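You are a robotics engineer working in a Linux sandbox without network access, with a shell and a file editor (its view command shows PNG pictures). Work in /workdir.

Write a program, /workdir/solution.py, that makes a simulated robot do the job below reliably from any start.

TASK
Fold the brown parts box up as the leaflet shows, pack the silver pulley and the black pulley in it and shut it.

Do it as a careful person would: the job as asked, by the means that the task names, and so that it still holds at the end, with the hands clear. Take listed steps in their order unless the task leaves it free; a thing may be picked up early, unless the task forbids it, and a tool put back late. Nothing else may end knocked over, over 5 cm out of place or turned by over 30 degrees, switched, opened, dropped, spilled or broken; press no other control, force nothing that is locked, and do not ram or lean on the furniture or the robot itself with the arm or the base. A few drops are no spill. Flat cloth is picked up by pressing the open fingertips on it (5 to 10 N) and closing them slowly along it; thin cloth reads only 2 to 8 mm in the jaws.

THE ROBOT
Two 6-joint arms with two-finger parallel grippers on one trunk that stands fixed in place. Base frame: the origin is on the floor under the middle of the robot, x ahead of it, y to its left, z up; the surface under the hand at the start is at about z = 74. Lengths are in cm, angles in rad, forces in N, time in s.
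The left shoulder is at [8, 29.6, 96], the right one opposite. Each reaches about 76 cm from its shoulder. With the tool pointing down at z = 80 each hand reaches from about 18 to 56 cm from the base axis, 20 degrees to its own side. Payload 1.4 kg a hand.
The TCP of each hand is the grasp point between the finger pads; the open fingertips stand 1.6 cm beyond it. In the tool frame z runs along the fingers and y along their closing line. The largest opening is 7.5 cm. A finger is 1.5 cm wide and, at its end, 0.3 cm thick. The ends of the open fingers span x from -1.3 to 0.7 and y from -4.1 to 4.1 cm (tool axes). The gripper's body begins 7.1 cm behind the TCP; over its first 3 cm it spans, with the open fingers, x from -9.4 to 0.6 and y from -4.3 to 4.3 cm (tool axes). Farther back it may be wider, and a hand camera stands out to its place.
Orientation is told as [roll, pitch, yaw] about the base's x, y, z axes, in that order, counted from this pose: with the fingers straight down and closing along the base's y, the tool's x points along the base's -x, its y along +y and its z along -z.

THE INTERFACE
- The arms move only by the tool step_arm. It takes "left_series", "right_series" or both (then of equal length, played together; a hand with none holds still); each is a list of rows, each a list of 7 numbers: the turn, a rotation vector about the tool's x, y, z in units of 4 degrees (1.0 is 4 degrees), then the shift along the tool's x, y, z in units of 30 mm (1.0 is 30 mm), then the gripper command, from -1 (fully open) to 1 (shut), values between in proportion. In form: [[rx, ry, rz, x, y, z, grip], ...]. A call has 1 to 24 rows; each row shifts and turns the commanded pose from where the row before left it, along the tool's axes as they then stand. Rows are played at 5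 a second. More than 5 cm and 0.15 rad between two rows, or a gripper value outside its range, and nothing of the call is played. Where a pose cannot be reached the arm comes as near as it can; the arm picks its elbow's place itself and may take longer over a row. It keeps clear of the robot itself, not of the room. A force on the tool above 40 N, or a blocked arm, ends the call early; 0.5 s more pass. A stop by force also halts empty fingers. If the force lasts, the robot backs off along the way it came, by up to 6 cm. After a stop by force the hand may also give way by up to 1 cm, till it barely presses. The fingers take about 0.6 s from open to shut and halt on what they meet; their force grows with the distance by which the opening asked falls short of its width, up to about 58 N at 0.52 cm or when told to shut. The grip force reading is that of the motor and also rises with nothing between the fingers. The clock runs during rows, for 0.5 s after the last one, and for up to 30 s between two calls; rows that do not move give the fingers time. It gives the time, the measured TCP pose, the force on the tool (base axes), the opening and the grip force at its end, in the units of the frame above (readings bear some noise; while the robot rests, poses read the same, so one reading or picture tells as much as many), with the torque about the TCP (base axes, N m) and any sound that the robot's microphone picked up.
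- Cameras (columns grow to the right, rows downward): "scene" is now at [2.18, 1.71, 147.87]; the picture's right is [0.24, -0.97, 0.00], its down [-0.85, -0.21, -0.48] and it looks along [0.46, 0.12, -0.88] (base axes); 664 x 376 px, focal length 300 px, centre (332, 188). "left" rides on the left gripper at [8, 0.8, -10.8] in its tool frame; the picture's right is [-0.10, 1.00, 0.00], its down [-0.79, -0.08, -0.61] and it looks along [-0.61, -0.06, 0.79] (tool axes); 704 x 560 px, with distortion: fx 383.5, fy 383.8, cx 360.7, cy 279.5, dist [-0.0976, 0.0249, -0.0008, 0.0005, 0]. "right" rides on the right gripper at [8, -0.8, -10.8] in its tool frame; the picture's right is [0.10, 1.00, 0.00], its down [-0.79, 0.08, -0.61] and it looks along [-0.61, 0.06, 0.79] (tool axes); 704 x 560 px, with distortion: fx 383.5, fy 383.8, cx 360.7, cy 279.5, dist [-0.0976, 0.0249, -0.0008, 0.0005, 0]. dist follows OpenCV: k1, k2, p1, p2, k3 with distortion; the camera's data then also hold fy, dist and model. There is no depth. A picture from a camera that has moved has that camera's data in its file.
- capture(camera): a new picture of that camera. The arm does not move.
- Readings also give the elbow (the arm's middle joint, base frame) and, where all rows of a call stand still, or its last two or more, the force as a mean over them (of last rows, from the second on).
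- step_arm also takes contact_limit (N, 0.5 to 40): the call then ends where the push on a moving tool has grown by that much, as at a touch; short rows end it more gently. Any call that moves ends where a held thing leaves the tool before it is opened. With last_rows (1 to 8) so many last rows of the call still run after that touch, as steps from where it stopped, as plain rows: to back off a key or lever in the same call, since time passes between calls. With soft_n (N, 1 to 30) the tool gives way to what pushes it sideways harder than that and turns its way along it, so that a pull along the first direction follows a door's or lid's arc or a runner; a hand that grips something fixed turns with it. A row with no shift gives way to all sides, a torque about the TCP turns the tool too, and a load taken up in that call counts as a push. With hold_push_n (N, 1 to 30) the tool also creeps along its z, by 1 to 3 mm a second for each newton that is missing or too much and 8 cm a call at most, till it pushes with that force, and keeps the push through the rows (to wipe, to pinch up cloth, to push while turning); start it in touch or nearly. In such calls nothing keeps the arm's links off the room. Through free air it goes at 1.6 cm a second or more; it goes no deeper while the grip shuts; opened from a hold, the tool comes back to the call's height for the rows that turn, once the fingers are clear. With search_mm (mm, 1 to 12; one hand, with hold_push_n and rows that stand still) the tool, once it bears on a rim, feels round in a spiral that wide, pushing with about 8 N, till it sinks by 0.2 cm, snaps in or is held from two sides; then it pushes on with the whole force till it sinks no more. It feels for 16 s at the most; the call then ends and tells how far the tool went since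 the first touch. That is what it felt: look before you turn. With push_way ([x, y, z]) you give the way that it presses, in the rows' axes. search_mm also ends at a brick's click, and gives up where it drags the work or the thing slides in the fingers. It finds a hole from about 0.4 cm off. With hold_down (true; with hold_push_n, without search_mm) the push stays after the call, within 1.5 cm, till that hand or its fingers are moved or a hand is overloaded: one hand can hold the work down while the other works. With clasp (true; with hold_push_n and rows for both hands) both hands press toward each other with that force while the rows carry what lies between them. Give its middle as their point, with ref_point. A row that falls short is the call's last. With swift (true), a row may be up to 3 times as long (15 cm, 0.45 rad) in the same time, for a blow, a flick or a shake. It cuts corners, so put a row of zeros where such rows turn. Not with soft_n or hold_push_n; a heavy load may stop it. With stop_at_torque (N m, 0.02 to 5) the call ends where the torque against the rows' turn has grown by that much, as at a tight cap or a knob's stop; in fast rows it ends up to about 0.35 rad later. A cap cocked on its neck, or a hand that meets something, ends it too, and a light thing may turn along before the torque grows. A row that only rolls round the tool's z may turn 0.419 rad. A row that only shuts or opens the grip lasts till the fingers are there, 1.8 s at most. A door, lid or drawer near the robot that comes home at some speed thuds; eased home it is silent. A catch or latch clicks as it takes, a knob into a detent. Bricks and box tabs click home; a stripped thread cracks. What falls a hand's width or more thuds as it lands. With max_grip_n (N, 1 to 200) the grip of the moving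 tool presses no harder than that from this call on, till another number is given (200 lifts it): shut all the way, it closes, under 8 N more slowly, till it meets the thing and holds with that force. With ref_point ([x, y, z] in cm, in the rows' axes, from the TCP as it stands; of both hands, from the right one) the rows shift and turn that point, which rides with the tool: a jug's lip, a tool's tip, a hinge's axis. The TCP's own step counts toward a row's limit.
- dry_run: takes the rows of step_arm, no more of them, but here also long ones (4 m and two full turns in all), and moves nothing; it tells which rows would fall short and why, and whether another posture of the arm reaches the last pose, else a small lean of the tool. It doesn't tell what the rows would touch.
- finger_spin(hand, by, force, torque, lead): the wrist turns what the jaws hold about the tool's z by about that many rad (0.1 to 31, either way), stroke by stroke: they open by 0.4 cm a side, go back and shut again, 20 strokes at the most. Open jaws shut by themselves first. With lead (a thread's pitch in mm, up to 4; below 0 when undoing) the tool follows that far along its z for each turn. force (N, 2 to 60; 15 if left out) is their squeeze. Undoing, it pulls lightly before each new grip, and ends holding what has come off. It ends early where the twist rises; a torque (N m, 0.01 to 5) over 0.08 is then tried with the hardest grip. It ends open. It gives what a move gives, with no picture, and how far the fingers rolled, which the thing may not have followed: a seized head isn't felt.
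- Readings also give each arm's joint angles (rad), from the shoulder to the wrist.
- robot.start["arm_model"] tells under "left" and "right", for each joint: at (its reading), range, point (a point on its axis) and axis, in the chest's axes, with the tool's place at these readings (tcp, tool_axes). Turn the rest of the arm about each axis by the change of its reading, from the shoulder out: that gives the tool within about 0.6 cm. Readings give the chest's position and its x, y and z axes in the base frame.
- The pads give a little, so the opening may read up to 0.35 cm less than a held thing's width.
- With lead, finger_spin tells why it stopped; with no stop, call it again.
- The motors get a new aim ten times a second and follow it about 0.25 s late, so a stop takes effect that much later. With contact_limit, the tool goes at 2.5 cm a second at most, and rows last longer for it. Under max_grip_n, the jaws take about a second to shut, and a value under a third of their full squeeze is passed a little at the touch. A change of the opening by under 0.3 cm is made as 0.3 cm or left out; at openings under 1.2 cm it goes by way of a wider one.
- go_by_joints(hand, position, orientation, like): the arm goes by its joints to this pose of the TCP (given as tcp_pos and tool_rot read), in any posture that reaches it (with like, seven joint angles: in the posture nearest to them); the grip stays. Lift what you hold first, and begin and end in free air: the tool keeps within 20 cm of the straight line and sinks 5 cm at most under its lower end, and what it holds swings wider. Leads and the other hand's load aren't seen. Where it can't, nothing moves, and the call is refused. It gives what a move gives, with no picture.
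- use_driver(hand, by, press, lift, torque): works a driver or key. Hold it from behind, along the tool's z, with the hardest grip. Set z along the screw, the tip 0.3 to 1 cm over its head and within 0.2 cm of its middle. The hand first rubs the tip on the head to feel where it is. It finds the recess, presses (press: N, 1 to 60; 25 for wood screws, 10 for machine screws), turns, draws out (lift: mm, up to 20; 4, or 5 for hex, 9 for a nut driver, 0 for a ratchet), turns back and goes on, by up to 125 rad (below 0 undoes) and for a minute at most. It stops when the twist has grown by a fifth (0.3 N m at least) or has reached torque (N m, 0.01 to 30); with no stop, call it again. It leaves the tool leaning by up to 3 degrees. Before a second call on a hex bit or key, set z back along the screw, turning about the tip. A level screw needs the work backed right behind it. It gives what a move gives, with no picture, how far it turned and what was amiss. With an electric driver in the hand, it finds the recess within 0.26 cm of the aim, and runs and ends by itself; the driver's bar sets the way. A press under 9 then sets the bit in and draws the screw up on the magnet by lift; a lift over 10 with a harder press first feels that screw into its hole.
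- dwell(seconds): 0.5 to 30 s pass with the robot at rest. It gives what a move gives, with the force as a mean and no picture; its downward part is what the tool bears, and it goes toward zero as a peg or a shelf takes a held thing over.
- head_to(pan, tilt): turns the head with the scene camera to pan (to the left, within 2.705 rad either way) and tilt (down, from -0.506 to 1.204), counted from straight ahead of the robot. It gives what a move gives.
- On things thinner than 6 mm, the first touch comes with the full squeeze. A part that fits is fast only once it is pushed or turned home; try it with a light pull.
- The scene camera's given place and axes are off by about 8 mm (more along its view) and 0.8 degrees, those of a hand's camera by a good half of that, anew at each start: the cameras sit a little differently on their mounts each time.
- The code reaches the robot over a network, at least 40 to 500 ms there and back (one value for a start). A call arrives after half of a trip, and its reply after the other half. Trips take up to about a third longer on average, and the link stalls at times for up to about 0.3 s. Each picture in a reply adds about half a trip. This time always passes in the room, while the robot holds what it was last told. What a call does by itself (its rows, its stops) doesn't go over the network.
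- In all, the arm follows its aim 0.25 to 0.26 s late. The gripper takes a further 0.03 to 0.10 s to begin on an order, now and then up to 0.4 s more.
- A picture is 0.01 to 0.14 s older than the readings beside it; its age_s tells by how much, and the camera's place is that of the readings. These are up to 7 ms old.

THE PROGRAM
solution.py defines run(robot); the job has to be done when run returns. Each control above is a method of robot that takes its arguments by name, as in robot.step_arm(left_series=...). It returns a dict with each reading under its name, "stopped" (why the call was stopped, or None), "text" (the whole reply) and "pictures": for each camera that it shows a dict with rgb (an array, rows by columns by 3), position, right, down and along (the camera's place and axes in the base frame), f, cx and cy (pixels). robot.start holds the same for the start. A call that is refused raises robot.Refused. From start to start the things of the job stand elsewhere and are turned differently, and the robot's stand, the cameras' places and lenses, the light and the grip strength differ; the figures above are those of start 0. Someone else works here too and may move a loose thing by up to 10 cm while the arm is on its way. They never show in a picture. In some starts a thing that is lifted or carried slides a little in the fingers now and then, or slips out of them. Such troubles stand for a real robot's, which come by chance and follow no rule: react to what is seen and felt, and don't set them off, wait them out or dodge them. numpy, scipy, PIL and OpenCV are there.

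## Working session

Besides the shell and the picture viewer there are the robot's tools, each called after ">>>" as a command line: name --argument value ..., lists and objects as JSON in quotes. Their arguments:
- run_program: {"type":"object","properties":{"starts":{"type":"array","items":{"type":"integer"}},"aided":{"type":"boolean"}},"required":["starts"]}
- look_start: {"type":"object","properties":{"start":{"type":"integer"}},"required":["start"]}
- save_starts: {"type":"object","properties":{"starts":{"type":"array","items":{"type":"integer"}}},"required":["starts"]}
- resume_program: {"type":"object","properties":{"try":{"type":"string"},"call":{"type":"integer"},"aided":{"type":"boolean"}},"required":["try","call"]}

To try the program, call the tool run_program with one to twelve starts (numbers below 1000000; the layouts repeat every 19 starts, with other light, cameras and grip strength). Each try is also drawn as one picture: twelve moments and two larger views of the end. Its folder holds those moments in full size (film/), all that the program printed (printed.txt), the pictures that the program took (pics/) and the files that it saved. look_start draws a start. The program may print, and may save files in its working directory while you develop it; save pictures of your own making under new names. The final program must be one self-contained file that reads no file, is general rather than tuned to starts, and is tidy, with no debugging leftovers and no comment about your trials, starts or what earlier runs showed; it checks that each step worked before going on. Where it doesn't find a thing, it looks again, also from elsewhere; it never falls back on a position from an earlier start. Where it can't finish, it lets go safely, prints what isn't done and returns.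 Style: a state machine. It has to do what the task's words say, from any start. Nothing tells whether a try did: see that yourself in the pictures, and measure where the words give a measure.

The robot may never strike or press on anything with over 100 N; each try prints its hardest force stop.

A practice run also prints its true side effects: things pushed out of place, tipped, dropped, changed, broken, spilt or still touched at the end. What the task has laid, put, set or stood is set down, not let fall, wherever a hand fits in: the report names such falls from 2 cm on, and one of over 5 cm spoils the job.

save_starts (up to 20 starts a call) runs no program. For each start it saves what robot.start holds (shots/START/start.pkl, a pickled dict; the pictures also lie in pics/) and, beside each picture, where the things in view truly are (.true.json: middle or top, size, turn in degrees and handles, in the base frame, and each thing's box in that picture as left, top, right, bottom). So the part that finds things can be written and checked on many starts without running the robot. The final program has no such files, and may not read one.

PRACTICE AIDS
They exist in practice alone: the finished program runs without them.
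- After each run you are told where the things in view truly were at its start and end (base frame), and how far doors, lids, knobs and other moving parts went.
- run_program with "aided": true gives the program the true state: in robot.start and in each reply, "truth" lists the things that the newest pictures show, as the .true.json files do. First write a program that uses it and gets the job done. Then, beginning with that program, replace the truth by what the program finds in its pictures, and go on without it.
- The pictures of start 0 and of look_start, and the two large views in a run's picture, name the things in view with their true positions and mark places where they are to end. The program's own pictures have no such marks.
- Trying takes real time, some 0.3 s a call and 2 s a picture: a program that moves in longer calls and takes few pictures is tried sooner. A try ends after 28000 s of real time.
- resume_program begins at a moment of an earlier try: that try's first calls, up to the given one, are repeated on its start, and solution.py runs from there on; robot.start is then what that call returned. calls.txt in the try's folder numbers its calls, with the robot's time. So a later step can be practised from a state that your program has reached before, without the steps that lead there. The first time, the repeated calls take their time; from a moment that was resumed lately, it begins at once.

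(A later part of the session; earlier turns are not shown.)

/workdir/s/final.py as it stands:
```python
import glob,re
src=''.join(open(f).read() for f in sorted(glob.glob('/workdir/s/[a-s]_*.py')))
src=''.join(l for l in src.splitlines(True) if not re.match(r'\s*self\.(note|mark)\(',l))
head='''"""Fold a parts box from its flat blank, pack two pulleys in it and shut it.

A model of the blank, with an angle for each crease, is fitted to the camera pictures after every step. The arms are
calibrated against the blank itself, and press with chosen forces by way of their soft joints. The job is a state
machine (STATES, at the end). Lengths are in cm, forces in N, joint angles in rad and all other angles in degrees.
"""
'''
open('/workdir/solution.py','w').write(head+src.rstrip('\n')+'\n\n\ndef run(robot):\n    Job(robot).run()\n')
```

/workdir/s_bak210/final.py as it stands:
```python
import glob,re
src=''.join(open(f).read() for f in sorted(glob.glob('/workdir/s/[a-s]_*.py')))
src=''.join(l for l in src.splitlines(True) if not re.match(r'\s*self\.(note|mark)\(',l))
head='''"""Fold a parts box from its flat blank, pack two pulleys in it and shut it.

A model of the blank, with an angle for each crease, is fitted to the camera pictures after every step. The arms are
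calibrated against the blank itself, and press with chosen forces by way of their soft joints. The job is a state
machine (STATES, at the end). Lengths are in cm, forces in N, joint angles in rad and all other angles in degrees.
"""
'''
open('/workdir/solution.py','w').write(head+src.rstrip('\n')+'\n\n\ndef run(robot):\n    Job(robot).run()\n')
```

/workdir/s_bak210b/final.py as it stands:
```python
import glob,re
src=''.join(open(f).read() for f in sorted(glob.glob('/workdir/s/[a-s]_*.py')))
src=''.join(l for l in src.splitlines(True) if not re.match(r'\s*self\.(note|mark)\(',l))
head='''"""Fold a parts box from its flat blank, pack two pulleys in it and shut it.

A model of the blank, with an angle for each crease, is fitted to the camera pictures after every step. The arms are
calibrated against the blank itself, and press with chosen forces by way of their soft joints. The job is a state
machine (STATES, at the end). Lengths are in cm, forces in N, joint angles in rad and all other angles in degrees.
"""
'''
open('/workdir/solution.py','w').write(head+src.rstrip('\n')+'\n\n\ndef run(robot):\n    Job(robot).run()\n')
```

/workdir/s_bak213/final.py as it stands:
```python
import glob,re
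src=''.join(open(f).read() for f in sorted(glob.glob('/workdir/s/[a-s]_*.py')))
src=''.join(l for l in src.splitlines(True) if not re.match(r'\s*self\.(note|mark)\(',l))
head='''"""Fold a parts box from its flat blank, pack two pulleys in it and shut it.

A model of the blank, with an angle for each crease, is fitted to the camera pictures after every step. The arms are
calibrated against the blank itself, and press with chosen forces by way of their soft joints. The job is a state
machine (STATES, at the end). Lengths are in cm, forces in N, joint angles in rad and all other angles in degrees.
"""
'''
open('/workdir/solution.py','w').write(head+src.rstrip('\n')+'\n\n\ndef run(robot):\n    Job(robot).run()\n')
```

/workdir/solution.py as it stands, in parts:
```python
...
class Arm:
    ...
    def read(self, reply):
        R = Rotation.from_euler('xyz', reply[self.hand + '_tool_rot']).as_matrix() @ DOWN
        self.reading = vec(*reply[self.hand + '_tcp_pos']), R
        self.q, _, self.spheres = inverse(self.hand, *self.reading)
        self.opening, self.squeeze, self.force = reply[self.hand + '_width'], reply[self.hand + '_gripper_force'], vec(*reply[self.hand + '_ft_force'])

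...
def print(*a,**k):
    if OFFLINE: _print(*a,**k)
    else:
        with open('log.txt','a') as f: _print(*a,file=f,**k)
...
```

```bash
cd /workdir; cat s/g_ready.py s/j_lid.py
```

```text
    # ---- getting ready

    def survey(self):
        """Find the blank and what stands round it with the scene camera."""
        self.rig.rest()
        for pan, tilt in ((0.1, 1.02), (0.45, 0.95), (-0.3, 0.95)):
            self.rig.call('head_to', pan=pan, tilt=tilt)
            self.scene, self.box = None, Frame.on_table(42, 15, 0)
            view = self.view('scene')
            view.box = search_box(view, self.angles, 22, 60)
            fit_box([view], self.angles, FIXED, (24, 12, 6, 3))
            if view.fit(self.angles) > 0.45:
                self.box, self.rig.bench = view.box.flat(), Bench(view)
                return self.spot_pulleys(view)
        raise Setback('the blank is not in sight')

    def viewpoints(self, hand, height, count=8):
        """Poses in which a hand's camera sees much of the blank, with the joints as different as may be."""
        arm, random = self.arms[hand], np.random.default_rng(0)
        tips = random.uniform((27, -15, TABLE + height), (56, 40, TABLE + height + 5), (2500, 3))
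        axes = np.array([tool(*angles) for angles in random.uniform((-120, -30, -28), (120, 20, 28), (len(tips), 3))])
        seen = arm.mount.into(np.einsum('nji,nkj->nki', axes, self.box.out(RIM[RIM_CREASE == 0][::4]) - tips[:, None]) + TIP)
        u, v = np.moveaxis(np.abs(seen[..., :2] / np.maximum(seen[..., 2:], 0.1) + [0, 0.3]), -1, 0)
        merit = np.sum((u < 0.8) * (v < 0.36) * np.minimum(1, 25 / np.linalg.norm(seen, axis=-1)), 1) * (self.rig.room(hand, tips, axes)[0] > 0.2)
        good = np.argsort(-merit)[:max(20, np.sum(merit > 0.55 * merit.max()))]
        joints, chosen = arm.posture(tips[good], axes[good])[0] * [2, 2, 2, 1, 1, 0.7], [0]
        while len(chosen) < count:
            chosen.append(np.argmax(cdist(joints, joints[chosen]).min(1)))
        return [(tips[i], axes[i]) for i in good[chosen]]

    def calibrate(self, hand, height):
        """Learn from a hand's pictures of the blank where its camera and fingertips truly are."""
        arm, sightings = self.arms[hand], []
        first = not arm.offset.any()
        for tip, R in self.viewpoints(hand, height):
            try:
                self.rig.travel(hand, tip, R, OPEN)
            except Setback:
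                continue
            view = self.view(hand)
            arm.find_fingertips(view)
            view.play = vec(0.08, 0.08, 0.1, 3, 3, 2)
            if first:
                view.box = search_box(view, self.angles, 6, 9)
            fit_box([view], self.angles, FIXED, (40, 24, 24, 12, 6, 3, 2))
            self.note('sighting', hand, view.fit(self.angles), self.box.into(view.box.p), np.degrees(rotvec(view.box.R @ self.box.R.T)))
            if view.fit(self.angles) > 0.45:
                sightings.append((arm.q, view.camera_for(self.box)))
                if first:
                    arm.calibrate(sightings)
        self.rig.park(hand)
        before = self.box
        self.sense()
        if apart(self.box, before) > 0.7 or len(sightings) < 4:
            arm.forget(first)
            raise Setback(f'the {hand} hand has not seen the blank well')
        self.box = before
        arm.calibrate(sightings)

    def calibrate_scene(self):
        view = self.view('scene')
        view.play = vec(0.015, 0.015, 0.06, 1.5, 1.5, 1)
        fit_box([view], self.angles, FIXED, (24, 12, 6, 3, 2))
        self.scene = view.camera_for(self.box)

    def best_place(self, y):
        """The place on the mat near that line where the box suits both hands best."""
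        places = [Frame.on_table(x, y + dy, yaw) for x in np.arange(32, 46, 0.5) for dy in (0, -3, 3) for yaw in range(-12, 13, 3)]
        places.sort(key=lambda place: abs(place.p[0] - 40) + abs(place.p[1] - y) / 2 + abs(place.yaw) / 4)
        return next(filter(self.fits, places), self.box)

    # ---- the pulleys

    def spot_pulleys(self, view=None):
        """Note where the pulleys lie that have not been set down in the box."""
        if view is None:
            self.rig.rest()
        places = self.rig.bench.spot_pulleys(view or self.view('scene'), self.arms.values())
        self.note('pulleys', places)
        if len(places) < 2:
            raise Setback('a pulley is not in sight')

        def near(place, seat): return np.linalg.norm(place - self.box.out(seat)[:2]) < 3
        self.seats = [seat for seat in self.seats if any(near(place, seat) for place in places)]
        self.rig.bench.pulleys = [place for place in places if not any(near(place, seat) for seat in self.seats)]

    def grasp_at(self, place, upright):
        """The best hand and tool axes for a pulley at a place, and their worth."""
        grasps = [(hand, tool(yaw, pitch)) for hand in SIGN for yaw in range(-180, 180, 15) for pitch in ((0, -10, 10) if upright else (0, -15, -28, -40, 15, 28))]
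        options = [(hand, [Way(self.box.into(vec(*place, TABLE) + grip_offset(R) + Z * dz), self.box.R.T @ R, OPEN) for dz in (0, 8)],
                    0.15 * abs(R[2, 0]) + 0.15 * (hand == 'left')) for hand, R in grasps]
        bench, loose = self.rig.bench, self.rig.bench.pulleys
        bench.pulleys = [other for other in loose if other is not place]
        others = [vec(*other, TABLE) + ring(PULLEY_RADIUS, z) for other in bench.pulleys for z in (1, PULLEY_HEIGHT)]
        worth, i = self.best(options, np.concatenate([self.obstacles(), *map(self.box.into, others)]))
        bench.pulleys = loose
        return *grasps[i], worth

    def take(self, place, upright):
        """Pick up the pulley that lies near a place by its rim."""
        bench = self.rig.bench
        bench.pulleys = [other for other in bench.pulleys if other is not place]
        hand, R, worth = self.grasp_at(place, upright)
        self.note('grasp', hand, place, R[:, 0], float(worth))
        if worth == -np.inf:
            raise Setback('the hands do not reach a pulley')
        self.rig.park(OTHER[hand])

        def way(lift, width=None, rows=1): return Way(self.box.into(vec(*place, TABLE) + grip_offset(R) + Z * lift), self.box.R.T @ R, width, rows=rows)
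        self.approach(hand, way(8, OPEN))
        for reach, least, lift in ((3, 0.1, 3.2), (1.5, 0.06, 0)):
            place = ring_place(self.view(hand), place, reach, least)
            self.note('ring', place)
            if place is None:
                raise Setback('the pulley has moved')
            self.steer(hand, [way(lift, rows=5)], tries=2, max_grip_n=200)
        self.move(hand, [way(0, 0.0, 6), way(0, 0.0, 3)], max_grip_n=45)
        self.load = hand
        self.move(hand, [way(1.5, rows=3)])
        self.note('gripped')
        self.check_load()

    def check_load(self):
        if not 4.4 < self.arms[self.load].opening < 5.7:
            raise Setback('the pulley is not in the fingers')

    def carry(self, spots):
        """Carry the pulley over the best of some spots, as low as what lies between allows. Returns the way to set it down."""
        hand, arm = self.load, self.arms[self.load]
        (tip, R), wide = arm.goal, arm.opening + 1.4
        tops = np.r_[self.box.out(Shape(self.angles).points()), [vec(*place, TABLE + PULLEY_HEIGHT) for place in self.rig.bench.pulleys + [(0, 0)]]]
        options = []
        for spot, spin in product(spots, range(-120, 121, 15)):
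            end, shares = spot + grip_offset(about(Z, spin) @ R), np.linspace(0, 1, 7)
            line = tip + np.outer(shares, end - tip)
            near = cdist(line[:, :2], tops[:, :2]) < 6 + np.linalg.norm(line[1] - line[0])
            line[:, 2] = np.clip(np.where(near, tops[:, 2] + 0.5, TABLE).max(1), TABLE, TABLE + 4.7) + 1.2 + grip_offset(R)[2]
            track = [*zip(line, shares), (end + Z * 6.5, 1), (end, 1)]
            options.append((hand, [Way(self.box.into(p), self.box.R.T @ about(Z, t * spin) @ R, wide) for p, t in track], 0.0002 * abs(spin)))
        worth, i = self.best(options, self.obstacles())
        self.note('put', float(worth), options[i][1][-1].tip)
        if worth == -np.inf:
            raise Setback('the hand does not reach a place for the pulley')
        *track, _, down = [way._replace(width=None) for way in options[i][1]]
        for stage in (track[:1], track[1:3], track[3:5], track[5:]):
            self.steer(hand, [way._replace(rows=3) for way in stage], axes=Z)
            self.check_load()
        self.steer(hand, track[-1:], tries=2)
        return down

    def set_down(self, way):
        hand, arm = self.load, self.arms[self.load]
        self.steer(hand, [way._replace(tip=way.tip + Z * 0.8, rows=5)])
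        self.move(hand, [way._replace(push=-Z * 6, rows=5), way._replace(push=-Z * 2, rows=3)])
        self.check_load()
        arm.width, self.load = arm.opening, None
        self.move(hand, [way._replace(width=arm.width + 1.4, rows=4), way._replace(tip=way.tip + Z * 6.5, rows=6)], max_grip_n=200)

    def in_the_way(self, place): return place[1] > -23 or self.grasp_at(place, True)[2] < 0.15

    def clear_away(self):
        """Put the pulleys where they are out of the way and easy to pick up."""
        bench = self.rig.bench
        for _ in range(5):
            self.spot_pulleys()
            pending = [place for place in bench.pulleys if self.in_the_way(place)]
            if not pending:
                return
            self.take(min(pending, key=lambda place: place[1]), False)
            spots = np.array([(x, y, TABLE) for x in range(30, 50, 3) for y in ((-26, -29) if self.load == 'right' else (-3, -6, -9))], float)
            self.set_down(self.carry(spots[(bench.on_mat(spots) > 4) & (bench.gap(spots) > 7) & (cdist(spots, self.box.out(RIM)).min(1) > 5)]))
        raise Setback('the pulleys are still in the way')

    def seat_pulley(self):
        """Set the pulley in the hand down on a free seat in the box."""
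        for _ in range(3):
            planned, free = self.box, [seat for seat in SEATS if seat not in self.seats]
            way = self.carry(planned.out(free))
            self.sense()
            if apart(self.box, planned) < 1.5:
                self.set_down(way)
                return self.seats.append(min(free, key=lambda seat: np.linalg.norm(way.tip - seat)))
        raise Setback('the box does not stay in place')

    def pack(self):
        """A pulley that has slipped into the box is picked up and set down like any other."""
        for _ in range(4):
            self.spot_pulleys()
            if not self.rig.bench.pulleys:
                return
            self.sense()
            self.pick([('right', [Way(seat + grip_offset(tool(yaw)) + Z * dz, tool(yaw), OPEN) for dz in (0, 6.5)], 0) for seat in SEATS[1:] for yaw in range(-180, 180, 10)],
                      'into the box', good=0.12)
            self.take(min(self.rig.bench.pulleys, key=lambda place: np.linalg.norm(place - self.box.p[:2])), True)
            self.seat_pulley()
        raise Setback('the pulleys are not both in the box')

    # ---- the lid

    def swing(self): return self.angles['back wall'] + self.angles['lid']

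    def raise_back(self):
        """Take the lid by a wing and swing it up, so that the back wall stands; the other hand holds the floor down."""
        def way(grip, swing, width=0.0, back=0.0, rows=1, pull=0.0):
            _, side, y = grip
            wing, lid = Shape(self.angles).frame(side + ' wing'), lid_frame(swing, self.angles['lid'])
            R = lid.R @ about(Y, 8 * SIGN[side]) @ lid.R.T @ about(X, np.interp(swing, (0, 45, 75), (-10, -10, 12))) @ tool(-90)
            point = wing.out(vec(-SIGN[side] * (8.68 + 1.2), y, 0)) - Z * CARD / 2
            return Way(lid.out(point) - R[:, 2] * back, R, width, lid.R[:, 1] * pull, rows)
        now, grips, rims = max(0, self.swing()), list(product(SIGN, SIGN, (18.5, 20, 21.5))), self.obstacles()
        options = [(g[0], [way(g, now, 4, 7)] + [way(g, swing) for swing in (now, 50, 75)] + [way(g, 42, 4, 8)], 0.01 * (g[2] - 18.5)) for g in grips]
        holds = [(hand, [Way(vec(x, y, CARD + tip_drop(R, 0)) + off, R, 0.0) for off in (-8 * R[:, 2], NONE, -2 * Z)], 0.001 * lean + 0.015 * (1 - y))
                 for hand in SIGN for R, lean in upright_tools() for x in (-4.5, 0, 4.5) for y in (-3, -1, 1)]
        i, j = self.choose(lambda: self.best_pair(options, holds, (), rims), 'the lid', 0)
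        grip, hand, (holder, (_, hold, _), _) = grips[i], grips[i][0], holds[j]
        self.note('raise', grip, holder, hold.tip, hold.R[:, 2])
        self.rig.park(hand)
        self.hold_down(holder, hold, 22)
        self.hover(hand, way(grip, now, 4, 7))
        self.steer(hand, [way(grip, now, 4, rows=4)], tries=2)
        self.move(hand, [way(grip, now, rows=7)], max_grip_n=10)
        for stage in np.array_split(np.linspace(now, 75, 16), 4):
            self.steer(hand, [way(grip, swing, pull=2) for swing in stage], axes=(0.5, 0.5, 0.5))
            self.note('held')
        self.rig.wait(15)
        self.move(hand, [way(grip, swing) for swing in np.linspace(75, 42, 7)])
        self.move(hand, [way(grip, 42, 4, rows=5), way(grip, 42, 4, 8)], max_grip_n=200)
        self.let_go(holder)
        self.rig.rest()
        self.sense(None, [('back wall', 0, 95), ('lid', -10, 20)])
        self.report('back wall', 'lid')

    def plan_closing(self):
        pushers = [Pusher(*choice, self.angles['lid']) for choice in product(SIGN, range(-120, 121, 30), (45, 55), (-6, -3, 0, 3, 6))]
        guides = [Guide(*choice) for choice in product(SIGN, (0, 180), (-20, -10, 0, 10), (-3, 0, 3))]
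        alone = [(p.hand, [p.on_lid(self.swing(), 2), p.on_lid(75), p.on_lid(110)], 0) for p in pushers]
        pushing = [(p.hand, [p.on_lid(HANDOVER), p.on_wall(0)], 0.003 * (55 - p.slant) + 0.0003 * abs(p.yaw)) for p in pushers]
        guiding = [(g.hand, [g.on_front(0), g.way(HANDOVER, 3, 5), g.way(HANDOVER, 3), g.way(172), g.way(180, roll=-4)], 0.002 * abs(g.pitch)) for g in guides]

        def plan():
            cramped = 0.22 - self.worth(self.rate(alone)[0], 0)
            return self.best_pair([(hand, ways, penalty + more) for (hand, ways, penalty), more in zip(pushing, cramped)], guiding)
        i, j = self.choose(plan, 'the lid', -0.12)
        return pushers[i], guides[j]

    def look_at_lid(self):
        """Find the box and how its lid stands, from some guesses: the creases of back wall and lid are hard to tell apart."""
        box, known, fits = self.box, self.angles, []
        for back, lid, flap in ((87, 92, 88), (48, 45, 60), (30, 0, 50)):
            self.box, self.angles = box, {**known, 'back wall': back, 'lid': lid, 'flap': flap}
            views = self.sense(None, [('lid', -10, 96), ('back wall', max(back - 20, 0), min(back + 20, 92))])
            fits.append((support(views, self.angles), self.box, self.angles))
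        _, self.box, self.angles = max(fits, key=lambda fit: fit[0])
        self.report('back wall', 'lid')

    def swing_lid(self, pusher, start, end):
        for stage in np.array_split(np.linspace(start, end, 4 * math.ceil((end - start) / 18)), math.ceil((end - start) / 18)):
            self.steer(pusher.hand, [pusher.on_lid(swing) for swing in stage], axes=(0.5, 0.5, 0.5))
            self.note('held')

    def push_lid(self, pusher, guide):
        """Push the lid over from behind. Till it is past the upright, which would slide the box, the other hand holds the front wall."""
        hand, now = pusher.hand, min(self.swing(), 140)
        start = pusher.on_lid(now, 2)
        behind = start.tip + Y * (4 * cosd(now) + 2)
        self.hover(hand, start._replace(tip=behind + Z * 6), 22, False)
        self.steer(hand, [start._replace(tip=behind), start], max_grip_n=200)
        if now < UPRIGHT - 4:
            self.approach(guide.hand, guide.on_front(3.2, Z * 7))
            self.steer(guide.hand, [guide.on_front(3.2, Z * 3.5, 4)], tries=2)
            self.steer(guide.hand, [guide.on_front(3.2, rows=4)])
            self.move(guide.hand, [guide.on_front(0, rows=7)], max_grip_n=10)
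            self.swing_lid(pusher, now, UPRIGHT)
            self.move(guide.hand, [guide.on_front(3.2, rows=5), guide.on_front(3.2, Z * 4, 3), guide.on_front(OPEN, vec(0, -8, 14))], max_grip_n=200)
            now = UPRIGHT
        self.swing_lid(pusher, now, HANDOVER)
        self.angles.update({'back wall': 90, 'lid': HANDOVER - 90})

    def insist(self, hand, way, direction):
        """Trim a hand that has stopped short of a pose in that direction."""
        arm, along = self.arms[hand], self.box.R @ direction
        arm.trim = arm.trim + along * np.clip(0.8 * (self.box.out(way.tip) - arm.actual()[0]) @ along, 0, max(0, 1.2 - arm.trim @ along))

    def tuck_flap(self, pusher, guide, lean):
        """Bend the flap in with the front finger, lead it down behind the front wall and press on the lid. Tells whether the lid went down."""
        backer, hand, arm, start = pusher.hand, guide.hand, self.arms[guide.hand], HANDOVER + 4
        for ahead, pull in ((2, 0), (1.3, 2), (0.6, 4), (0, 6), (0, 7), (0, 7), (0, 7)):
            ways = {backer: [pusher.on_wall(guide.x, push=pull, rows=3)], hand: [guide.way(start, ahead, roll=lean, pull=pull, rows=3)]}
            self.rig.move(ways, self.box)
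            self.note('pull', *[self.box.into(self.arms[h].actual()[0]) - ways[h][0].tip for h in ways])
            if pull == 7:
                self.insist(backer, ways[backer][0], -Y)
                self.insist(hand, ways[hand][0], Y)
        self.mark('pulled')
        for swing in np.linspace(start + 1, 172, 7):
            ahead = np.clip(ahead + (arm.goal[0] - arm.actual()[0]) @ self.box.R[:, 1] - 0.2, -1.2, 0)
            roll = np.interp(swing, (169, 172), (lean, 17))
            self.steer(hand, [guide.way(swing, ahead, roll=roll, pull=7, rows=2)], axes=Z)
            self.insist(hand, guide.way(swing, roll=roll), Y)
            self.note('down', swing, ahead, self.box.into(arm.actual()[0]) - guide.way(swing, roll=roll).tip, arm.trim)
        self.mark('tucked')
        arm.trim, self.arms[backer].trim = arm.trim * Z, NONE
        self.rig.move({backer: [pusher.on_wall(guide.x, push=1, rows=4)], hand: [guide.way(173, 1.0, roll=14, rows=4)]}, self.box)
        for swing, ahead, roll, press in ((173, 1.8, 9, 0), (174, 2, 2, 0), (177, 2, -4, 2), (180, 2, -6, 6), (180, 2, -6, 14)):
            self.steer(hand, [guide.way(swing, ahead, roll=roll, press=press, rows=4)], axes=Y)
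        gap = (arm.actual()[0] - arm.goal[0])[2]
        print(f'  the pressed lid stands {gap:.1f} cm over its place')
        self.mark('pressed')
        return -1.5 < gap < 0.5

    def close_lid(self):
        """One hand pushes the lid over from behind and then backs the box. The other takes the lid over and tucks its flap in,
        whose spring keeps the lid shut."""
        pusher, guide = self.plan_closing()
        backer, hand, x = pusher.hand, guide.hand, guide.x
        self.rig.park(hand)
        self.push_lid(pusher, guide)
        self.approach(hand, guide.way(HANDOVER, 3, 5), 18)
        self.steer(hand, [guide.way(HANDOVER + 2, 3, rows=5)], tries=2, max_grip_n=200)
        self.move(backer, [pusher.on_lid(HANDOVER, 2), pusher.on_wall(x, vec(0, 2, 5))])
        self.steer(backer, [pusher.on_wall(x, Y * 1.2, rows=4), pusher.on_wall(x, Y * 0.3, rows=3)])
        self.mark('backed')
        self.tucked = self.tuck_flap(pusher, guide, guide.LEAN)
        for lean in (22, 16):
            if not self.tucked:
                self.arms[hand].trim = NONE
                self.steer(hand, [guide.way(170, 3, roll=0, rows=4), guide.way(HANDOVER + 3, 3, roll=lean, rows=7)], tries=2)
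                self.tucked = self.tuck_flap(pusher, guide, lean)
        self.move(backer, [pusher.on_wall(x, Y * 1.5, rows=3), pusher.on_wall(x, vec(0, 4, 9))])
        self.rig.wait(15)
        self.let_go(hand)
        self.rig.rest()
        self.look_at_lid()
```

```bash
cd /workdir; rm -rf s_bak214; cp -r s s_bak214; python3 s/final.py; python3 -c "import ast;ast.parse(open('solution.py').read());print('parses')"; wc solution.py; grep -nE "note\(|mark\(|true_text|truth|pickle|open\(|imwrite|self\.r\b" solution.py; python3 -m pyflakes solution.py 2>&1 | head; python3 - <<'E'
import ast,builtins,re
src=open('/workdir/solution.py').read(); t=ast.parse(src)
names={n.id for n in ast.walk(t) if isinstance(n,ast.Name) and isinstance(n.ctx,ast.Load)}
stored={n.id for n in ast.walk(t) if isinstance(n,ast.Name) and isinstance(n.ctx,ast.Store)}|{n.name for n in ast.walk(t) if isinstance(n,(ast.FunctionDef,ast.ClassDef))}|{a.arg for n in ast.walk(t) if isinstance(n,ast.arguments) for a in n.args+n.kwonlyargs+[x for x in (n.vararg,n.kwarg) if x]}|{(a.asname or a.name).split('.')[0] for n in ast.walk(t) if isinstance(n,(ast.Import,ast.ImportFrom)) for a in n.names}|{n.name for n in ast.walk(t) if isinstance(n,ast.ExceptHandler) and n.name}
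print('undefined',names-stored-set(dir(builtins)))
attrs={n.attr for n in ast.walk(t) if isinstance(n,ast.Attribute)}
print('unused defs',[n.name for n in ast.walk(t) if isinstance(n,(ast.FunctionDef,ast.ClassDef)) and n.name not in names|attrs])
print('unused names',{n.id for n in ast.walk(t) if isinstance(n,ast.Name) and isinstance(n.ctx,ast.Store)}-names-attrs)
for f in ast.walk(t):
    if isinstance(f,ast.FunctionDef):
        st={n.id for n in ast.walk(f) if isinstance(n,ast.Name) and isinstance(n.ctx,ast.Store)}; ld={n.id for n in ast.walk(f) if isinstance(n,ast.Name) and isinstance(n.ctx,ast.Load)}
        if st-ld-{'_'}: print(f.name,st-ld)
ns={}; exec(src,ns); J=ns['Job']
print('missing self attrs',{n.attr for c in t.body if isinstance(c,ast.ClassDef) and c.name=='Job' for n in ast.walk(c) if isinstance(n,ast.Attribute) and isinstance(n.value,ast.Name) and n.value.id=='self'}-set(dir(J)))
print(max(map(len,src.splitlines())))
E
cat /tmp/a.py | head -50
```

```text
parses
  1928  14371 112959 solution.py
254:    """One arm: what it was told, what it reads and how its readings differ from the truth."""
python3.13: No module named pyflakes
undefined set()
unused defs ['__init__', '__init__', '__init__', '__init__', '__init__', '__init__', '__init__', '__init__', '__init__']
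unused names {'_'}
missing self attrs {'box', 'load', 'seats', 'tried', 'arms', 'tucked', 'home', 'rig', 'angles', 'scene'}
179
exec(open('/workdir/w/off.py').read())
def sim(run,k,f,*a,squeeze=20):
    j=job(run,k); gaps=[]; n=[0]
    for h,arm in j.arms.items(): arm.q=arm.posture(*arm.goal)[0]; arm.reading=forward(h,arm.q)[:2]
    play=j.rig.play
    def p(tracks,**o):
        for h,t in tracks.items(): gaps.extend(gap_to_body(inverse(h,x[0],x[1])[2]) for x in t)
        play(tracks,**o)
    j.rig.play=p
    def call(name,**kw):
        n[0]+=1
        for h,arm in j.arms.items():
            arm.q=arm.posture(*arm.goal)[0]; arm.reading=forward(h,arm.q)[:2]; arm.opening=arm.width+(0.6 if squeeze else 0); arm.squeeze=squeeze; arm.force=-arm.push
        return dict(text='',stopped=None)
    j.rig.call=call; j.sense=lambda *a,**k: []; j.drag=lambda g: (print('drag to',g.p,g.yaw),setattr(j,'box',g)); j.r={}
    t=time.time(); getattr(j,f)(*a); print(f,a,'calls',n[0],'least gap %.2f'%min(gaps),'%.1fs'%(time.time()-t)); return j
j=sim('209_start37',1196,'close_lid',squeeze=0)
tf=Job.tuck_flap; Job.tuck_flap=lambda s,*a: tf(s,*a) and False
j=sim('209_start37',1196,'close_lid',squeeze=0)
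j=sim('209_start20',303,'bite','left side')
j=job('209_start54',996)
j=sim('209_start54',996,'bite','left wing')
j=sim('209_start54',996,'bite','right wing')
j=sim('209_start54',832,'plan_lock') if 0 else 0
```

>>> run_program --starts '[116,120,125,131]'

```text
start 116: the program ran to its end; ended at 3400 s after 1375 calls; force stops 0; side effects: none; picture: runs/214_start116/film.png
truly, at the start (base frame, cm): brown parts box middle [37.2, 2.9, 74.1], turned 18.0 degrees; silver pulley middle [39.9, -32.5, 75.3], turned 57.0 degrees; brown parts box inside top [37.1, 3.1, 74.3], turned 18.0 degrees; black pulley middle [21.5, -23.1, 75.3], turned 36.0 degrees; brown parts box back wall middle [34.1, 12.6, 74.1], turned to -0.0 degrees (shut 90.0, open 0.0); brown parts box left back ear middle [23.6, 9.1, 74.1], turned to 0.0 degrees (shut 90.0, open 0.0); brown parts box left side middle [26.6, -0.4, 74.1], turned to 0.0 degrees (shut 90.0, open 0.0); brown parts box lid middle [31.2, 21.7, 74.1], turned to 0.0 degrees (shut 90.0, open 0.0); brown parts box right back ear middle [44.7, 15.9, 74.1], turned to 0.0 degrees (shut 90.0, open 0.0); brown parts box right side middle [47.8, 6.3, 74.1], turned to 0.0 degrees (shut 90.0, open 0.0); brown parts box left lid wing middle [21.4, 18.9, 74.1], turned to 0.0 degrees (shut 90.0, open 0.0); brown parts box front wall middle [40.3, -6.7, 74.1], turned to -0.0 degrees (shut 90.0, open 0.0); brown parts box left front ear middle [29.7, -10.2, 74.1], turned to 0.0 degrees (shut 90.0, open 0.0); brown parts box right lid wing middle [40.8, 25.1, 74.1], turned to 0.0 degrees (shut 90.0, open 0.0); brown parts box wall top middle [41.0, -8.9, 74.1], turned to 0.0 degrees (shut 90.0, open 0.0); brown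 parts box inner wall middle [41.7, -11.0, 74.1], turned to 0.0 degrees (shut 90.0, open 0.0)
truly, at the end (base frame, cm): brown parts box middle [60.1, -21.7, 74.1], turned 48.0 degrees; silver pulley middle [63.8, -18.5, 75.6], turned 122.0 degrees; brown parts box inside top [59.9, -21.6, 74.3], turned 48.0 degrees; black pulley middle [57.5, -25.1, 75.6], turned 137.0 degrees; brown parts box left lid wing middle [48.2, -22.4, 83.0], turned to 98.5 degrees (shut 90.0, open 0.0); brown parts box lid flap middle [55.4, -17.4, 90.3], turned to 84.1 degrees (shut 90.0, open 0.0); brown parts box left side middle [53.9, -28.4, 76.1], turned to 90.7 degrees (shut 90.0, open 0.0); brown parts box left back ear middle [50.0, -21.9, 76.1], turned to 102.4 degrees (shut 90.0, open 0.0); brown parts box lid middle [52.8, -15.1, 83.1], turned to 81.0 degrees (shut 90.0, open 0.0); brown parts box back wall middle [52.7, -15.0, 74.9], turned to 23.6 degrees (shut 90.0, open 0.0)
truly, parts that move: brown parts box back wall turns from 90 (shut) to 0 (open) degrees: -0 at the start, -0.8 to 90.7 on the way, 23.6 at the end; brown parts box left back ear turns from 90 (shut) to 0 (open) degrees: 0 at the start, -44 to 170.6 on the way, 102.4 at the end; brown parts box left side turns from 90 (shut) to 0 (open) degrees: 0 at the start, 0 to 152.2 on the way, 90.7 at the end; brown parts box lid turns from 90 (shut) to 0 (open) degrees: 0 at the start, -0.4 to 129.9 on the way, 81 at the end; brown parts box right back ear turns from 90 (shut) to 0 (open) degrees: 0 at the start, -29.5 to 171.8 on the way, 103.1 at the end; brown parts box right side turns from 90 (shut) to 0 (open) degrees: 0 at the start, -0.1 to 148.3 on the way, 91.7 at the end; brown parts box left lid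 wing turns from 90 (shut) to 0 (open) degrees: 0 at the start, 0 to 164.2 on the way, 98.5 at the end; brown parts box front wall turns from 90 (shut) to 0 (open) degrees: -0 at the start, -0.1 to 90.9 on the way, 89.2 at the end
 the hem
  box slid to 41.2, 8.3, turned by 5 degrees
  box slid to 40.8, 8.1, turned by 4 degrees
  wall top at 10 degrees
  wall top at 23 degrees
  wall top at 35 degrees
  wall top at 62 degrees
  wall top at 76 degrees
1564 s: close the front
  front wall at 13 degrees
  front wall at 24 degrees
1726 s: fold the flap and wings
  flap at 20 degrees
  flap at 50 degrees
  flap at 60 degrees
  right wing at 25 degrees
  right wing at 46 degrees
  right wing at 89 degrees
  left wing at 23 degrees
  left wing at 40 degrees
  left wing at 78 degrees
  left wing at 92 degrees
2322 s: raise the back wall
  box slid to 40.1, 4.0, turned by 2 degrees
  back wall at 30 degrees, lid at 0 degrees
2432 s: pack the pulleys
2514 s: shut the lid
  the pressed lid stands 0.4 cm over its place
  back wall at 49 degrees, lid at 51 degrees
  the pressed lid stands 1.7 cm over its place
  the pressed lid stands 0.2 cm over its place
  back wall at 46 degrees, lid at 53 degrees
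  the pressed lid stands 0.4 cm over its place
  back wall at 32 degrees, lid at 71 degrees
  setback: the lid does not stay shut
2848 s: shut the lid
  back wall at 31 degrees, lid at 72 degrees
  the pressed lid stands -0.4 cm over its place
  back wall at 45 degrees, lid at 53 degrees
  box slid to 44.4, -5.6, turned by 20 degrees
  box slid to 44.7, 0.1, turned by 19 degrees
  box slid to 44.8, 0.2, turned by 19 degrees
  the pressed lid stands -0.4 cm over its place
  back wall at 33 degrees, lid at 70 degrees
  the pressed lid stands -0.1 cm over its place
  back wall at 33 degrees, lid at 66 degrees
  setback: the lid does not stay shut
3231 s: shut the lid
  back wall at 34 degrees, lid at 66 degrees
  the pressed lid stands -0.4 cm over its place
  back wall at 39 degrees, lid at 58 degrees
  setback: the hands do not reach the box
3345 s: shut the lid
  back wall at 43 degrees, lid at 61 degrees
  setback: the hands do not reach the box
3345 s: shut the lid
  back wall at 34 degrees, lid at 71 degrees
  setback: the hands do not reach the box
3345 s: shut the lid
  back wall at 43 degrees, lid at 61 degrees
  setback: the hands do not reach the box
3345 s: shut the lid
  back wall at 34 degrees, lid at 71 degrees
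  setback: the hands do not reach the box
3345 s: shut the lid
  back wall at 40 degrees, lid at 58 degrees
  setback: the hands do not reach the box
3345 s: shut the lid
  back wall at 34 degrees, lid at 72 degrees
  setback: the hands do not reach the box
not done: shut the lid

start 120: the program ran to its end; ended at 2695 s after 1096 calls; force stops 1, the hardest at 40 N; side effects: none; picture: runs/214_start120/film.png
truly, at the start (base frame, cm): brown parts box middle [34.8, 3.3, 74.1], turned -19.0 degrees; silver pulley middle [51.8, -10.0, 75.3], turned 134.0 degrees; brown parts box inside top [34.9, 3.5, 74.3], turned -19.0 degrees; black pulley middle [29.3, -18.9, 75.3], turned 109.0 degrees; brown parts box back wall middle [38.1, 12.9, 74.1], turned to -0.0 degrees (shut 90.0, open 0.0); brown parts box left side middle [24.3, 6.9, 74.1], turned to 0.0 degrees (shut 90.0, open 0.0); brown parts box left back ear middle [27.6, 16.4, 74.1], turned to 0.0 degrees (shut 90.0, open 0.0); brown parts box inner wall middle [30.1, -10.5, 74.1], turned to 0.0 degrees (shut 90.0, open 0.0); brown parts box front wall middle [31.6, -6.3, 74.1], turned to -0.0 degrees (shut 90.0, open 0.0); brown parts box wall top middle [30.8, -8.4, 74.1], turned to 0.0 degrees (shut 90.0, open 0.0); brown parts box right side middle [45.3, -0.3, 74.1], turned to 0.0 degrees (shut 90.0, open 0.0); brown parts box left front ear middle [21.0, -2.8, 74.1], turned to 0.0 degrees (shut 90.0, open 0.0); brown parts box right back ear middle [48.6, 9.3, 74.1], turned to 0.0 degrees (shut 90.0, open 0.0); brown parts box lid middle [41.2, 22.0, 74.1], turned to 0.0 degrees (shut 90.0, open 0.0); brown parts box right front ear middle [42.0, -9.9, 74.1], turned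 to 0.0 degrees (shut 90.0, open 0.0); brown parts box left lid wing middle [31.7, 25.5, 74.1], turned to 0.0 degrees (shut 90.0, open 0.0)
truly, at the end (base frame, cm): brown parts box middle [40.2, 4.4, 74.1], turned 0.0 degrees; silver pulley middle [36.6, 5.1, 75.6], turned 165.0 degrees; brown parts box inside top [40.2, 4.6, 74.3], turned 0.0 degrees; brown parts box left back ear middle [33.3, 12.3, 76.1], turned to 89.3 degrees (shut 90.0, open 0.0); brown parts box back wall middle [40.2, 12.7, 76.1], turned to 87.0 degrees (shut 90.0, open 0.0); brown parts box right back ear middle [47.1, 12.3, 76.0], turned to 89.4 degrees (shut 90.0, open 0.0); brown parts box left lid wing middle [31.7, 4.9, 76.2], turned to 97.4 degrees (shut 90.0, open 0.0); brown parts box lid middle [40.2, 5.1, 77.7], turned to 95.5 degrees (shut 90.0, open 0.0); brown parts box left side middle [31.1, 4.4, 76.1], turned to 90.8 degrees (shut 90.0, open 0.0)
truly, parts that move: brown parts box back wall turns from 90 (shut) to 0 (open) degrees: -0 at the start, -1 to 90.7 on the way, 87 at the end; brown parts box left side turns from 90 (shut) to 0 (open) degrees: 0 at the start, 0 to 143.1 on the way, 90.8 at the end; brown parts box left back ear turns from 90 (shut) to 0 (open) degrees: 0 at the start, -16 to 147.6 on the way, 89.3 at the end; brown parts box inner wall turns from 90 (shut) to 0 (open) degrees: 0 at the start, -1 to 110.8 on the way, 94.3 at the end; brown parts box front wall turns from 90 (shut) to 0 (open) degrees: -0 at the start, -0.1 to 91.1 on the way, 89.3 at the end; brown parts box wall top turns from 90 (shut) to 0 (open) degrees: 0 at the start, 0 to 130.9 on the way, 84.6 at the end; brown parts box right side turns from 90 (shut) to 0 (open)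 degrees: 0 at the start, -0.1 to 148.7 on the way, 91.5 at the end; brown parts box left front ear turns from 90 (shut) to 0 (open) degrees: 0 at the start, -15.2 to 148.2 on the way, 89.5 at the end
0 s: survey
10 s: learn the hands
119 s: clear the pulleys away
188 s: centre the blank
  box slid to 38.1, 6.6, turned by -7 degrees
  box slid to 39.4, 7.7, turned by -3 degrees
366 s: raise the sides
  right side at 8 degrees
  right side at 23 degrees
  right side at 38 degrees
  right side at 69 degrees
  right side at 79 degrees
  right side at 90 degrees
  left side at 15 degrees
  left side at 37 degrees
  left side at 67 degrees
  left side at 86 degrees
891 s: fold the ears
  right front ear at 91 degrees, right side at 83 degrees
  right back ear at 75 degrees, right side at 89 degrees
  right back ear at 92 degrees, right side at 89 degrees
  left back ear at 88 degrees, left side at 82 degrees
  box slid to 40.0, 2.7, turned by 10 degrees
  box slid to 40.4, 2.2, turned by 13 degrees
  left front ear at 83 degrees, left side at 86 degrees
1265 s: bend the hem
  wall top at 11 degrees
  wall top at 15 degrees
  wall top at 26 degrees
  wall top at 36 degrees
  wall top at 59 degrees
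  wall top at 75 degrees
1552 s: close the front
  setback: the move was cut short (stopped in row 3 (right hand): the force on the tool passed its limit at 40 N (the readings are from after the stop); the commanded pose is now the measured one)
1577 s: close the front
  front wall at 16 degrees
  front wall at 21 degrees
1763 s: fold the flap and wings
  flap at 21 degrees
  flap at 51 degrees
  flap at 63 degrees
  right wing at 26 degrees
  right wing at 29 degrees
  right wing at 49 degrees
  right wing at 88 degrees
  box slid to 40.1, 8.1, turned by 7 degrees
  box slid to 40.3, 8.1, turned by 3 degrees
  left wing at 23 degrees
  left wing at 49 degrees
  left wing at 101 degrees
2398 s: raise the back wall
  box slid to 39.9, 3.5, turned by 1 degrees
  back wall at 30 degrees, lid at 0 degrees
2500 s: pack the pulleys
  setback: the pulley has moved
2510 s: pack the pulleys
2595 s: shut the lid
  the pressed lid stands -0.8 cm over its place
  back wall at 87 degrees, lid at 93 degrees
the pulleys are packed and the box is shut

start 125: the program ran to its end; ended at 2567 s after 1123 calls; force stops 0; side effects: none; picture: runs/214_start125/film.png
truly, at the start (base frame, cm): brown parts box middle [47.7, 7.2, 74.1], turned 7.0 degrees; silver pulley middle [63.7, -22.3, 75.3], turned -145.0 degrees; brown parts box inside top [47.7, 7.3, 74.3], turned 7.0 degrees; black pulley middle [45.5, -20.2, 75.3], turned -8.0 degrees; brown parts box lid flap middle [44.3, 35.9, 74.1], turned to 0.0 degrees (shut 90.0, open 0.0); brown parts box left lid wing middle [35.2, 25.8, 74.1], turned to 0.0 degrees (shut 90.0, open 0.0); brown parts box lid middle [45.4, 26.8, 74.1], turned to 0.0 degrees (shut 90.0, open 0.0); brown parts box left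 front ear middle [38.0, -4.3, 74.1], turned to 0.0 degrees (shut 90.0, open 0.0); brown parts box right lid wing middle [55.4, 28.2, 74.1], turned to 0.0 degrees (shut 90.0, open 0.0); brown parts box inner wall middle [49.5, -7.4, 74.1], turned to 0.0 degrees (shut 90.0, open 0.0); brown parts box wall top middle [49.2, -5.2, 74.1], turned to 0.0 degrees (shut 90.0, open 0.0); brown parts box front wall middle [49.0, -2.9, 74.1], turned to -0.0 degrees (shut 90.0, open 0.0); brown parts box left back ear middle [35.5, 15.8, 74.1], turned to 0.0 degrees (shut 90.0, open 0.0); brown parts box back wall middle [46.5, 17.2, 74.1], turned to -0.0 degrees (shut 90.0, open 0.0); brown parts box left side middle [36.7, 5.8, 74.1], turned to 0.0 degrees (shut 90.0, open 0.0); brown parts box right back ear middle [57.5, 18.5, 74.1], turned to 0.0 degrees (shut 90.0, open 0.0)
truly, at the end (base frame, cm): brown parts box middle [41.6, 3.3, 74.1], turned -3.0 degrees; brown parts box inside top [41.6, 3.4, 74.3], turned -3.0 degrees; brown parts box left back ear middle [35.1, 11.5, 76.1], turned to 89.4 degrees (shut 90.0, open 0.0); brown parts box back wall middle [42.1, 11.5, 76.1], turned to 87.0 degrees (shut 90.0, open 0.0); brown parts box right back ear middle [48.9, 10.7, 76.0], turned to 89.4 degrees (shut 90.0, open 0.0); brown parts box left lid wing middle [33.1, 4.3, 76.2], turned to 97.4 degrees (shut 90.0, open 0.0)
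truly, parts that move: brown parts box lid flap turns from 90 (shut) to 0 (open) degrees: 0 at the start, 0 to 105.1 on the way, 81.9 at the end; brown parts box left lid wing turns from 90 (shut) to 0 (open) degrees: 0 at the start, 0 to 164.2 on the way, 97.4 at the end; brown parts box lid turns from 90 (shut) to 0 (open) degrees: 0 at the start, -1.5 to 95.5 on the way, 95.5 at the end; brown parts box left front ear turns from 90 (shut) to 0 (open) degrees: 0 at the start, -5.4 to 143.5 on the way, 89.6 at the end; brown parts box right lid wing turns from 90 (shut) to 0 (open) degrees: 0 at the start, 0 to 163 on the way, 97 at the end; brown parts box inner wall turns from 90 (shut) to 0 (open) degrees: 0 at the start, -1.2 to 110.9 on the way, 94.2 at the end; brown parts box wall top turns from 90 (shut) to 0 (open) degrees: 0 at the start, -0.1 to 129 on the way, 86.5 at the end; brown parts box front wall turns from 90 (shut) to 0 (open) degrees: -0 at the start, -0.1 to 91.2 on the way, 89.3 at the end
0 s: survey
7 s: learn the hands
119 s: clear the pulleys away
183 s: centre the blank
  box slid to 42.8, 7.9, turned by 5 degrees
  box slid to 42.4, 7.9, turned by 4 degrees
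  box slid to 42.2, 7.9, turned by 3 degrees
387 s: raise the sides
  box slid to 41.6, 12.9, turned by 2 degrees
  box slid to 41.3, 13.4, turned by 1 degrees
  right side at 24 degrees
  right side at 47 degrees
  right side at 80 degrees
  right side at 97 degrees
  left side at 6 degrees
  left side at 17 degrees
  left side at 45 degrees
  left side at 74 degrees
  left side at 82 degrees
  left side at 83 degrees
934 s: fold the ears
  box slid to 41.5, 9.5, turned by -6 degrees
  box slid to 41.2, 8.5, turned by -6 degrees
  right front ear at 91 degrees, right side at 84 degrees
  box slid to 40.8, 8.4, turned by -3 degrees
  right back ear at 90 degrees, right side at 92 degrees
  left back ear at 95 degrees, left side at 73 degrees
  left front ear at 88 degrees, left side at 82 degrees
1255 s: bend the hem
  wall top at 7 degrees
  wall top at 11 degrees
  wall top at 26 degrees
  wall top at 37 degrees
  wall top at 61 degrees
  wall top at 76 degrees
1531 s: close the front
  front wall at 15 degrees
  front wall at 24 degrees
  setback: the inner wall does not come up to the ears
1674 s: close the front
1761 s: fold the flap and wings
  flap at 22 degrees
  flap at 49 degrees
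  flap at 58 degrees
  right wing at 24 degrees
  right wing at 46 degrees
  right wing at 89 degrees
  box slid to 41.5, 9.2, turned by -2 degrees
  box slid to 41.2, 8.7, turned by -1 degrees
  left wing at 16 degrees
  left wing at 48 degrees
  left wing at 92 degrees
2314 s: raise the back wall
  box slid to 40.4, 3.5, turned by -2 degrees
  back wall at 31 degrees, lid at 0 degrees
2400 s: pack the pulleys
2472 s: shut the lid
  the pressed lid stands -0.7 cm over its place
  back wall at 87 degrees, lid at 93 degrees
the pulleys are packed and the box is shut

start 131: the program ran to its end; ended at 2684 s after 1122 calls; force stops 0; side effects: none; picture: runs/214_start131/film.png
truly, at the start (base frame, cm): brown parts box middle [50.0, 20.9, 74.1], turned 29.0 degrees; silver pulley middle [35.3, -3.9, 75.3], turned -122.0 degrees; brown parts box inside top [49.9, 21.0, 74.3], turned 29.0 degrees; black pulley middle [51.8, -5.8, 75.3], turned 116.0 degrees; brown parts box left back ear middle [35.5, 24.3, 74.1], turned to 0.0 degrees (shut 90.0, open 0.0); brown parts box left lid wing middle [31.4, 33.4, 74.1], turned to 0.0 degrees (shut 90.0, open 0.0); brown parts box left side middle [40.3, 15.5, 74.1], turned to 0.0 degrees (shut 90.0, open 0.0); brown parts box back wall middle [45.1, 29.7, 74.1], turned to -0.0 degrees (shut 90.0, open 0.0); brown parts box lid middle [40.4, 38.1, 74.1], turned to 0.0 degrees (shut 90.0, open 0.0); brown parts box left front ear middle [45.3, 6.5, 74.1], turned to 0.0 degrees (shut 90.0, open 0.0); brown parts box lid flap middle [36.0, 46.1, 74.1], turned to 0.0 degrees (shut 90.0, open 0.0); brown parts box right back ear middle [54.8, 35.0, 74.1], turned to 0.0 degrees (shut 90.0, open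 0.0); brown parts box front wall middle [54.9, 12.0, 74.1], turned to -0.0 degrees (shut 90.0, open 0.0); brown parts box right lid wing middle [49.2, 43.3, 74.1], turned to 0.0 degrees (shut 90.0, open 0.0); brown parts box wall top middle [56.0, 10.0, 74.1], turned to 0.0 degrees (shut 90.0, open 0.0); brown parts box right side middle [59.7, 26.3, 74.1], turned to 0.0 degrees (shut 90.0, open 0.0)
truly, at the end (base frame, cm): brown parts box middle [40.6, 2.9, 74.1], turned 0.0 degrees; brown parts box inside top [40.6, 3.1, 74.3], turned 0.0 degrees; brown parts box left back ear middle [33.7, 10.8, 76.1], turned to 89.3 degrees (shut 90.0, open 0.0); brown parts box back wall middle [40.6, 11.2, 76.1], turned to 87.0 degrees (shut 90.0, open 0.0); brown parts box right back ear middle [47.5, 10.8, 76.0], turned to 89.4 degrees (shut 90.0, open 0.0); brown parts box wall top middle [40.7, -4.9, 78.1], turned to 84.5 degrees (shut 90.0, open 0.0)
truly, parts that move: brown parts box left back ear turns from 90 (shut) to 0 (open) degrees: 0 at the start, -8.2 to 145.3 on the way, 89.3 at the end; brown parts box left lid wing turns from 90 (shut) to 0 (open) degrees: 0 at the start, -0.1 to 164.9 on the way, 97.6 at the end; brown parts box left side turns from 90 (shut) to 0 (open) degrees: 0 at the start, 0 to 139.7 on the way, 89.6 at the end; brown parts box back wall turns from 90 (shut) to 0 (open) degrees: -0 at the start, -0.8 to 90.7 on the way, 87 at the end; brown parts box lid turns from 90 (shut) to 0 (open) degrees: 0 at the start, -0.7 to 95.5 on the way, 95.4 at the end; brown parts box left front ear turns from 90 (shut) to 0 (open) degrees: 0 at the start, -7.9 to 145.4 on the way, 89.5 at the end; brown parts box lid flap turns from 90 (shut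) to 0 (open) degrees: 0 at the start, 0 to 106.5 on the way, 84 at the end; brown parts box right back ear turns from 90 (shut) to 0 (open) degrees: 0 at the start, -75.5 to 154.9 on the way, 89.4 at the end
0 s: survey
7 s: learn the hands
102 s: clear the pulleys away
172 s: centre the blank
  box slid to 41.3, 9.5, turned by 12 degrees
  box slid to 40.5, 8.3, turned by 5 degrees
  box slid to 40.5, 8.3, turned by 5 degrees
376 s: raise the sides
  right side at 9 degrees
  right side at 26 degrees
  right side at 48 degrees
  right side at 78 degrees
  right side at 80 degrees
  right side at 93 degrees
  left side at 14 degrees
  left side at 34 degrees
  left side at 70 degrees
  left side at 82 degrees
  setback: the move was cut short (out of reach)
906 s: raise the sides
  setback: the move was cut short (out of reach)
972 s: raise the sides
  box slid to 39.7, 8.1, turned by 3 degrees
  box slid to 38.5, 8.2, turned by 2 degrees
  left side at 84 degrees
1095 s: fold the ears
  right front ear at 94 degrees, right side at 90 degrees
  right back ear at 95 degrees, right side at 90 degrees
  left back ear at 90 degrees, left side at 81 degrees
  box slid to 42.8, 7.5, turned by 3 degrees
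  box slid to 42.9, 7.6, turned by 4 degrees
  left front ear at 84 degrees, left side at 85 degrees
1396 s: bend the hem
  box slid to 40.7, 8.2, turned by 3 degrees
  wall top at 6 degrees
  wall top at 11 degrees
  wall top at 23 degrees
  wall top at 42 degrees
  wall top at 64 degrees
  wall top at 81 degrees
1717 s: close the front
  front wall at 19 degrees
  front wall at 47 degrees
1869 s: fold the flap and wings
  flap at 21 degrees
  flap at 50 degrees
  flap at 59 degrees
  right wing at 29 degrees
  right wing at 49 degrees
  right wing at 89 degrees
  left wing at 27 degrees
  left wing at 52 degrees
  left wing at 102 degrees
2410 s: raise the back wall
  box slid to 40.1, 3.6, turned by 1 degrees
  back wall at 30 degrees, lid at 0 degrees
2511 s: pack the pulleys
2586 s: shut the lid
  the pressed lid stands -0.8 cm over its place
  back wall at 87 degrees, lid at 94 degrees
the pulleys are packed and the box is shut
```

```bash
cd /workdir; ls runs/214_start116 runs/214_start116/film | head -60; ls runs/214_start116/pics | tail -60 | tr '\n' ' '; wc -l runs/214_start116/calls.txt; tail -5 runs/214_start116/calls.txt | cut -c1-200
```

```text
runs/214_start116:
calls.txt
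film
film.png
pics
printed.txt
solution.py

runs/214_start116/film:
00_0s.png
01_1791s.png
02_2474s.png
03_2850s.png
04_2962s.png
05_3140s.png
06_3345s.png
07_3355s.png
08_3366s.png
09_3377s.png
10_3391s.png
11_3400s.png
880_scene.json 880_scene.png 882_left.json 882_left.png 883_scene.json 883_scene.png 891_left.json 891_left.png 892_scene.json 892_scene.png 894_left.json 894_left.png 895_scene.json 895_scene.png 903_left.json 903_left.png 904_scene.json 904_scene.png 906_left.json 906_left.png 907_scene.json 907_scene.png 918_left.json 918_left.png 919_scene.json 919_scene.png 921_left.json 921_left.png 922_scene.json 922_scene.png 933_left.json 933_left.png 934_scene.json 934_scene.png 948_scene.json 948_scene.png 954_left.json 954_left.png 955_scene.json 955_scene.png 970_scene.json 970_scene.png 971_scene.json 971_scene.png 972_scene.json 972_scene.png 974_right.json 974_right.png 977_right.json 977_right.png 987_scene.json 987_scene.png 993_scene.json 993_scene.png 994_scene.json 994_scene.png 996_right.json 996_right.png 999_right.json 999_right.png 1375 runs/214_start116/calls.txt
1371 3388.4 s capture
1372 3391.1 s capture
1373 3394.7 s capture
1374 3397.4 s capture
1375 3400.2 s capture
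```

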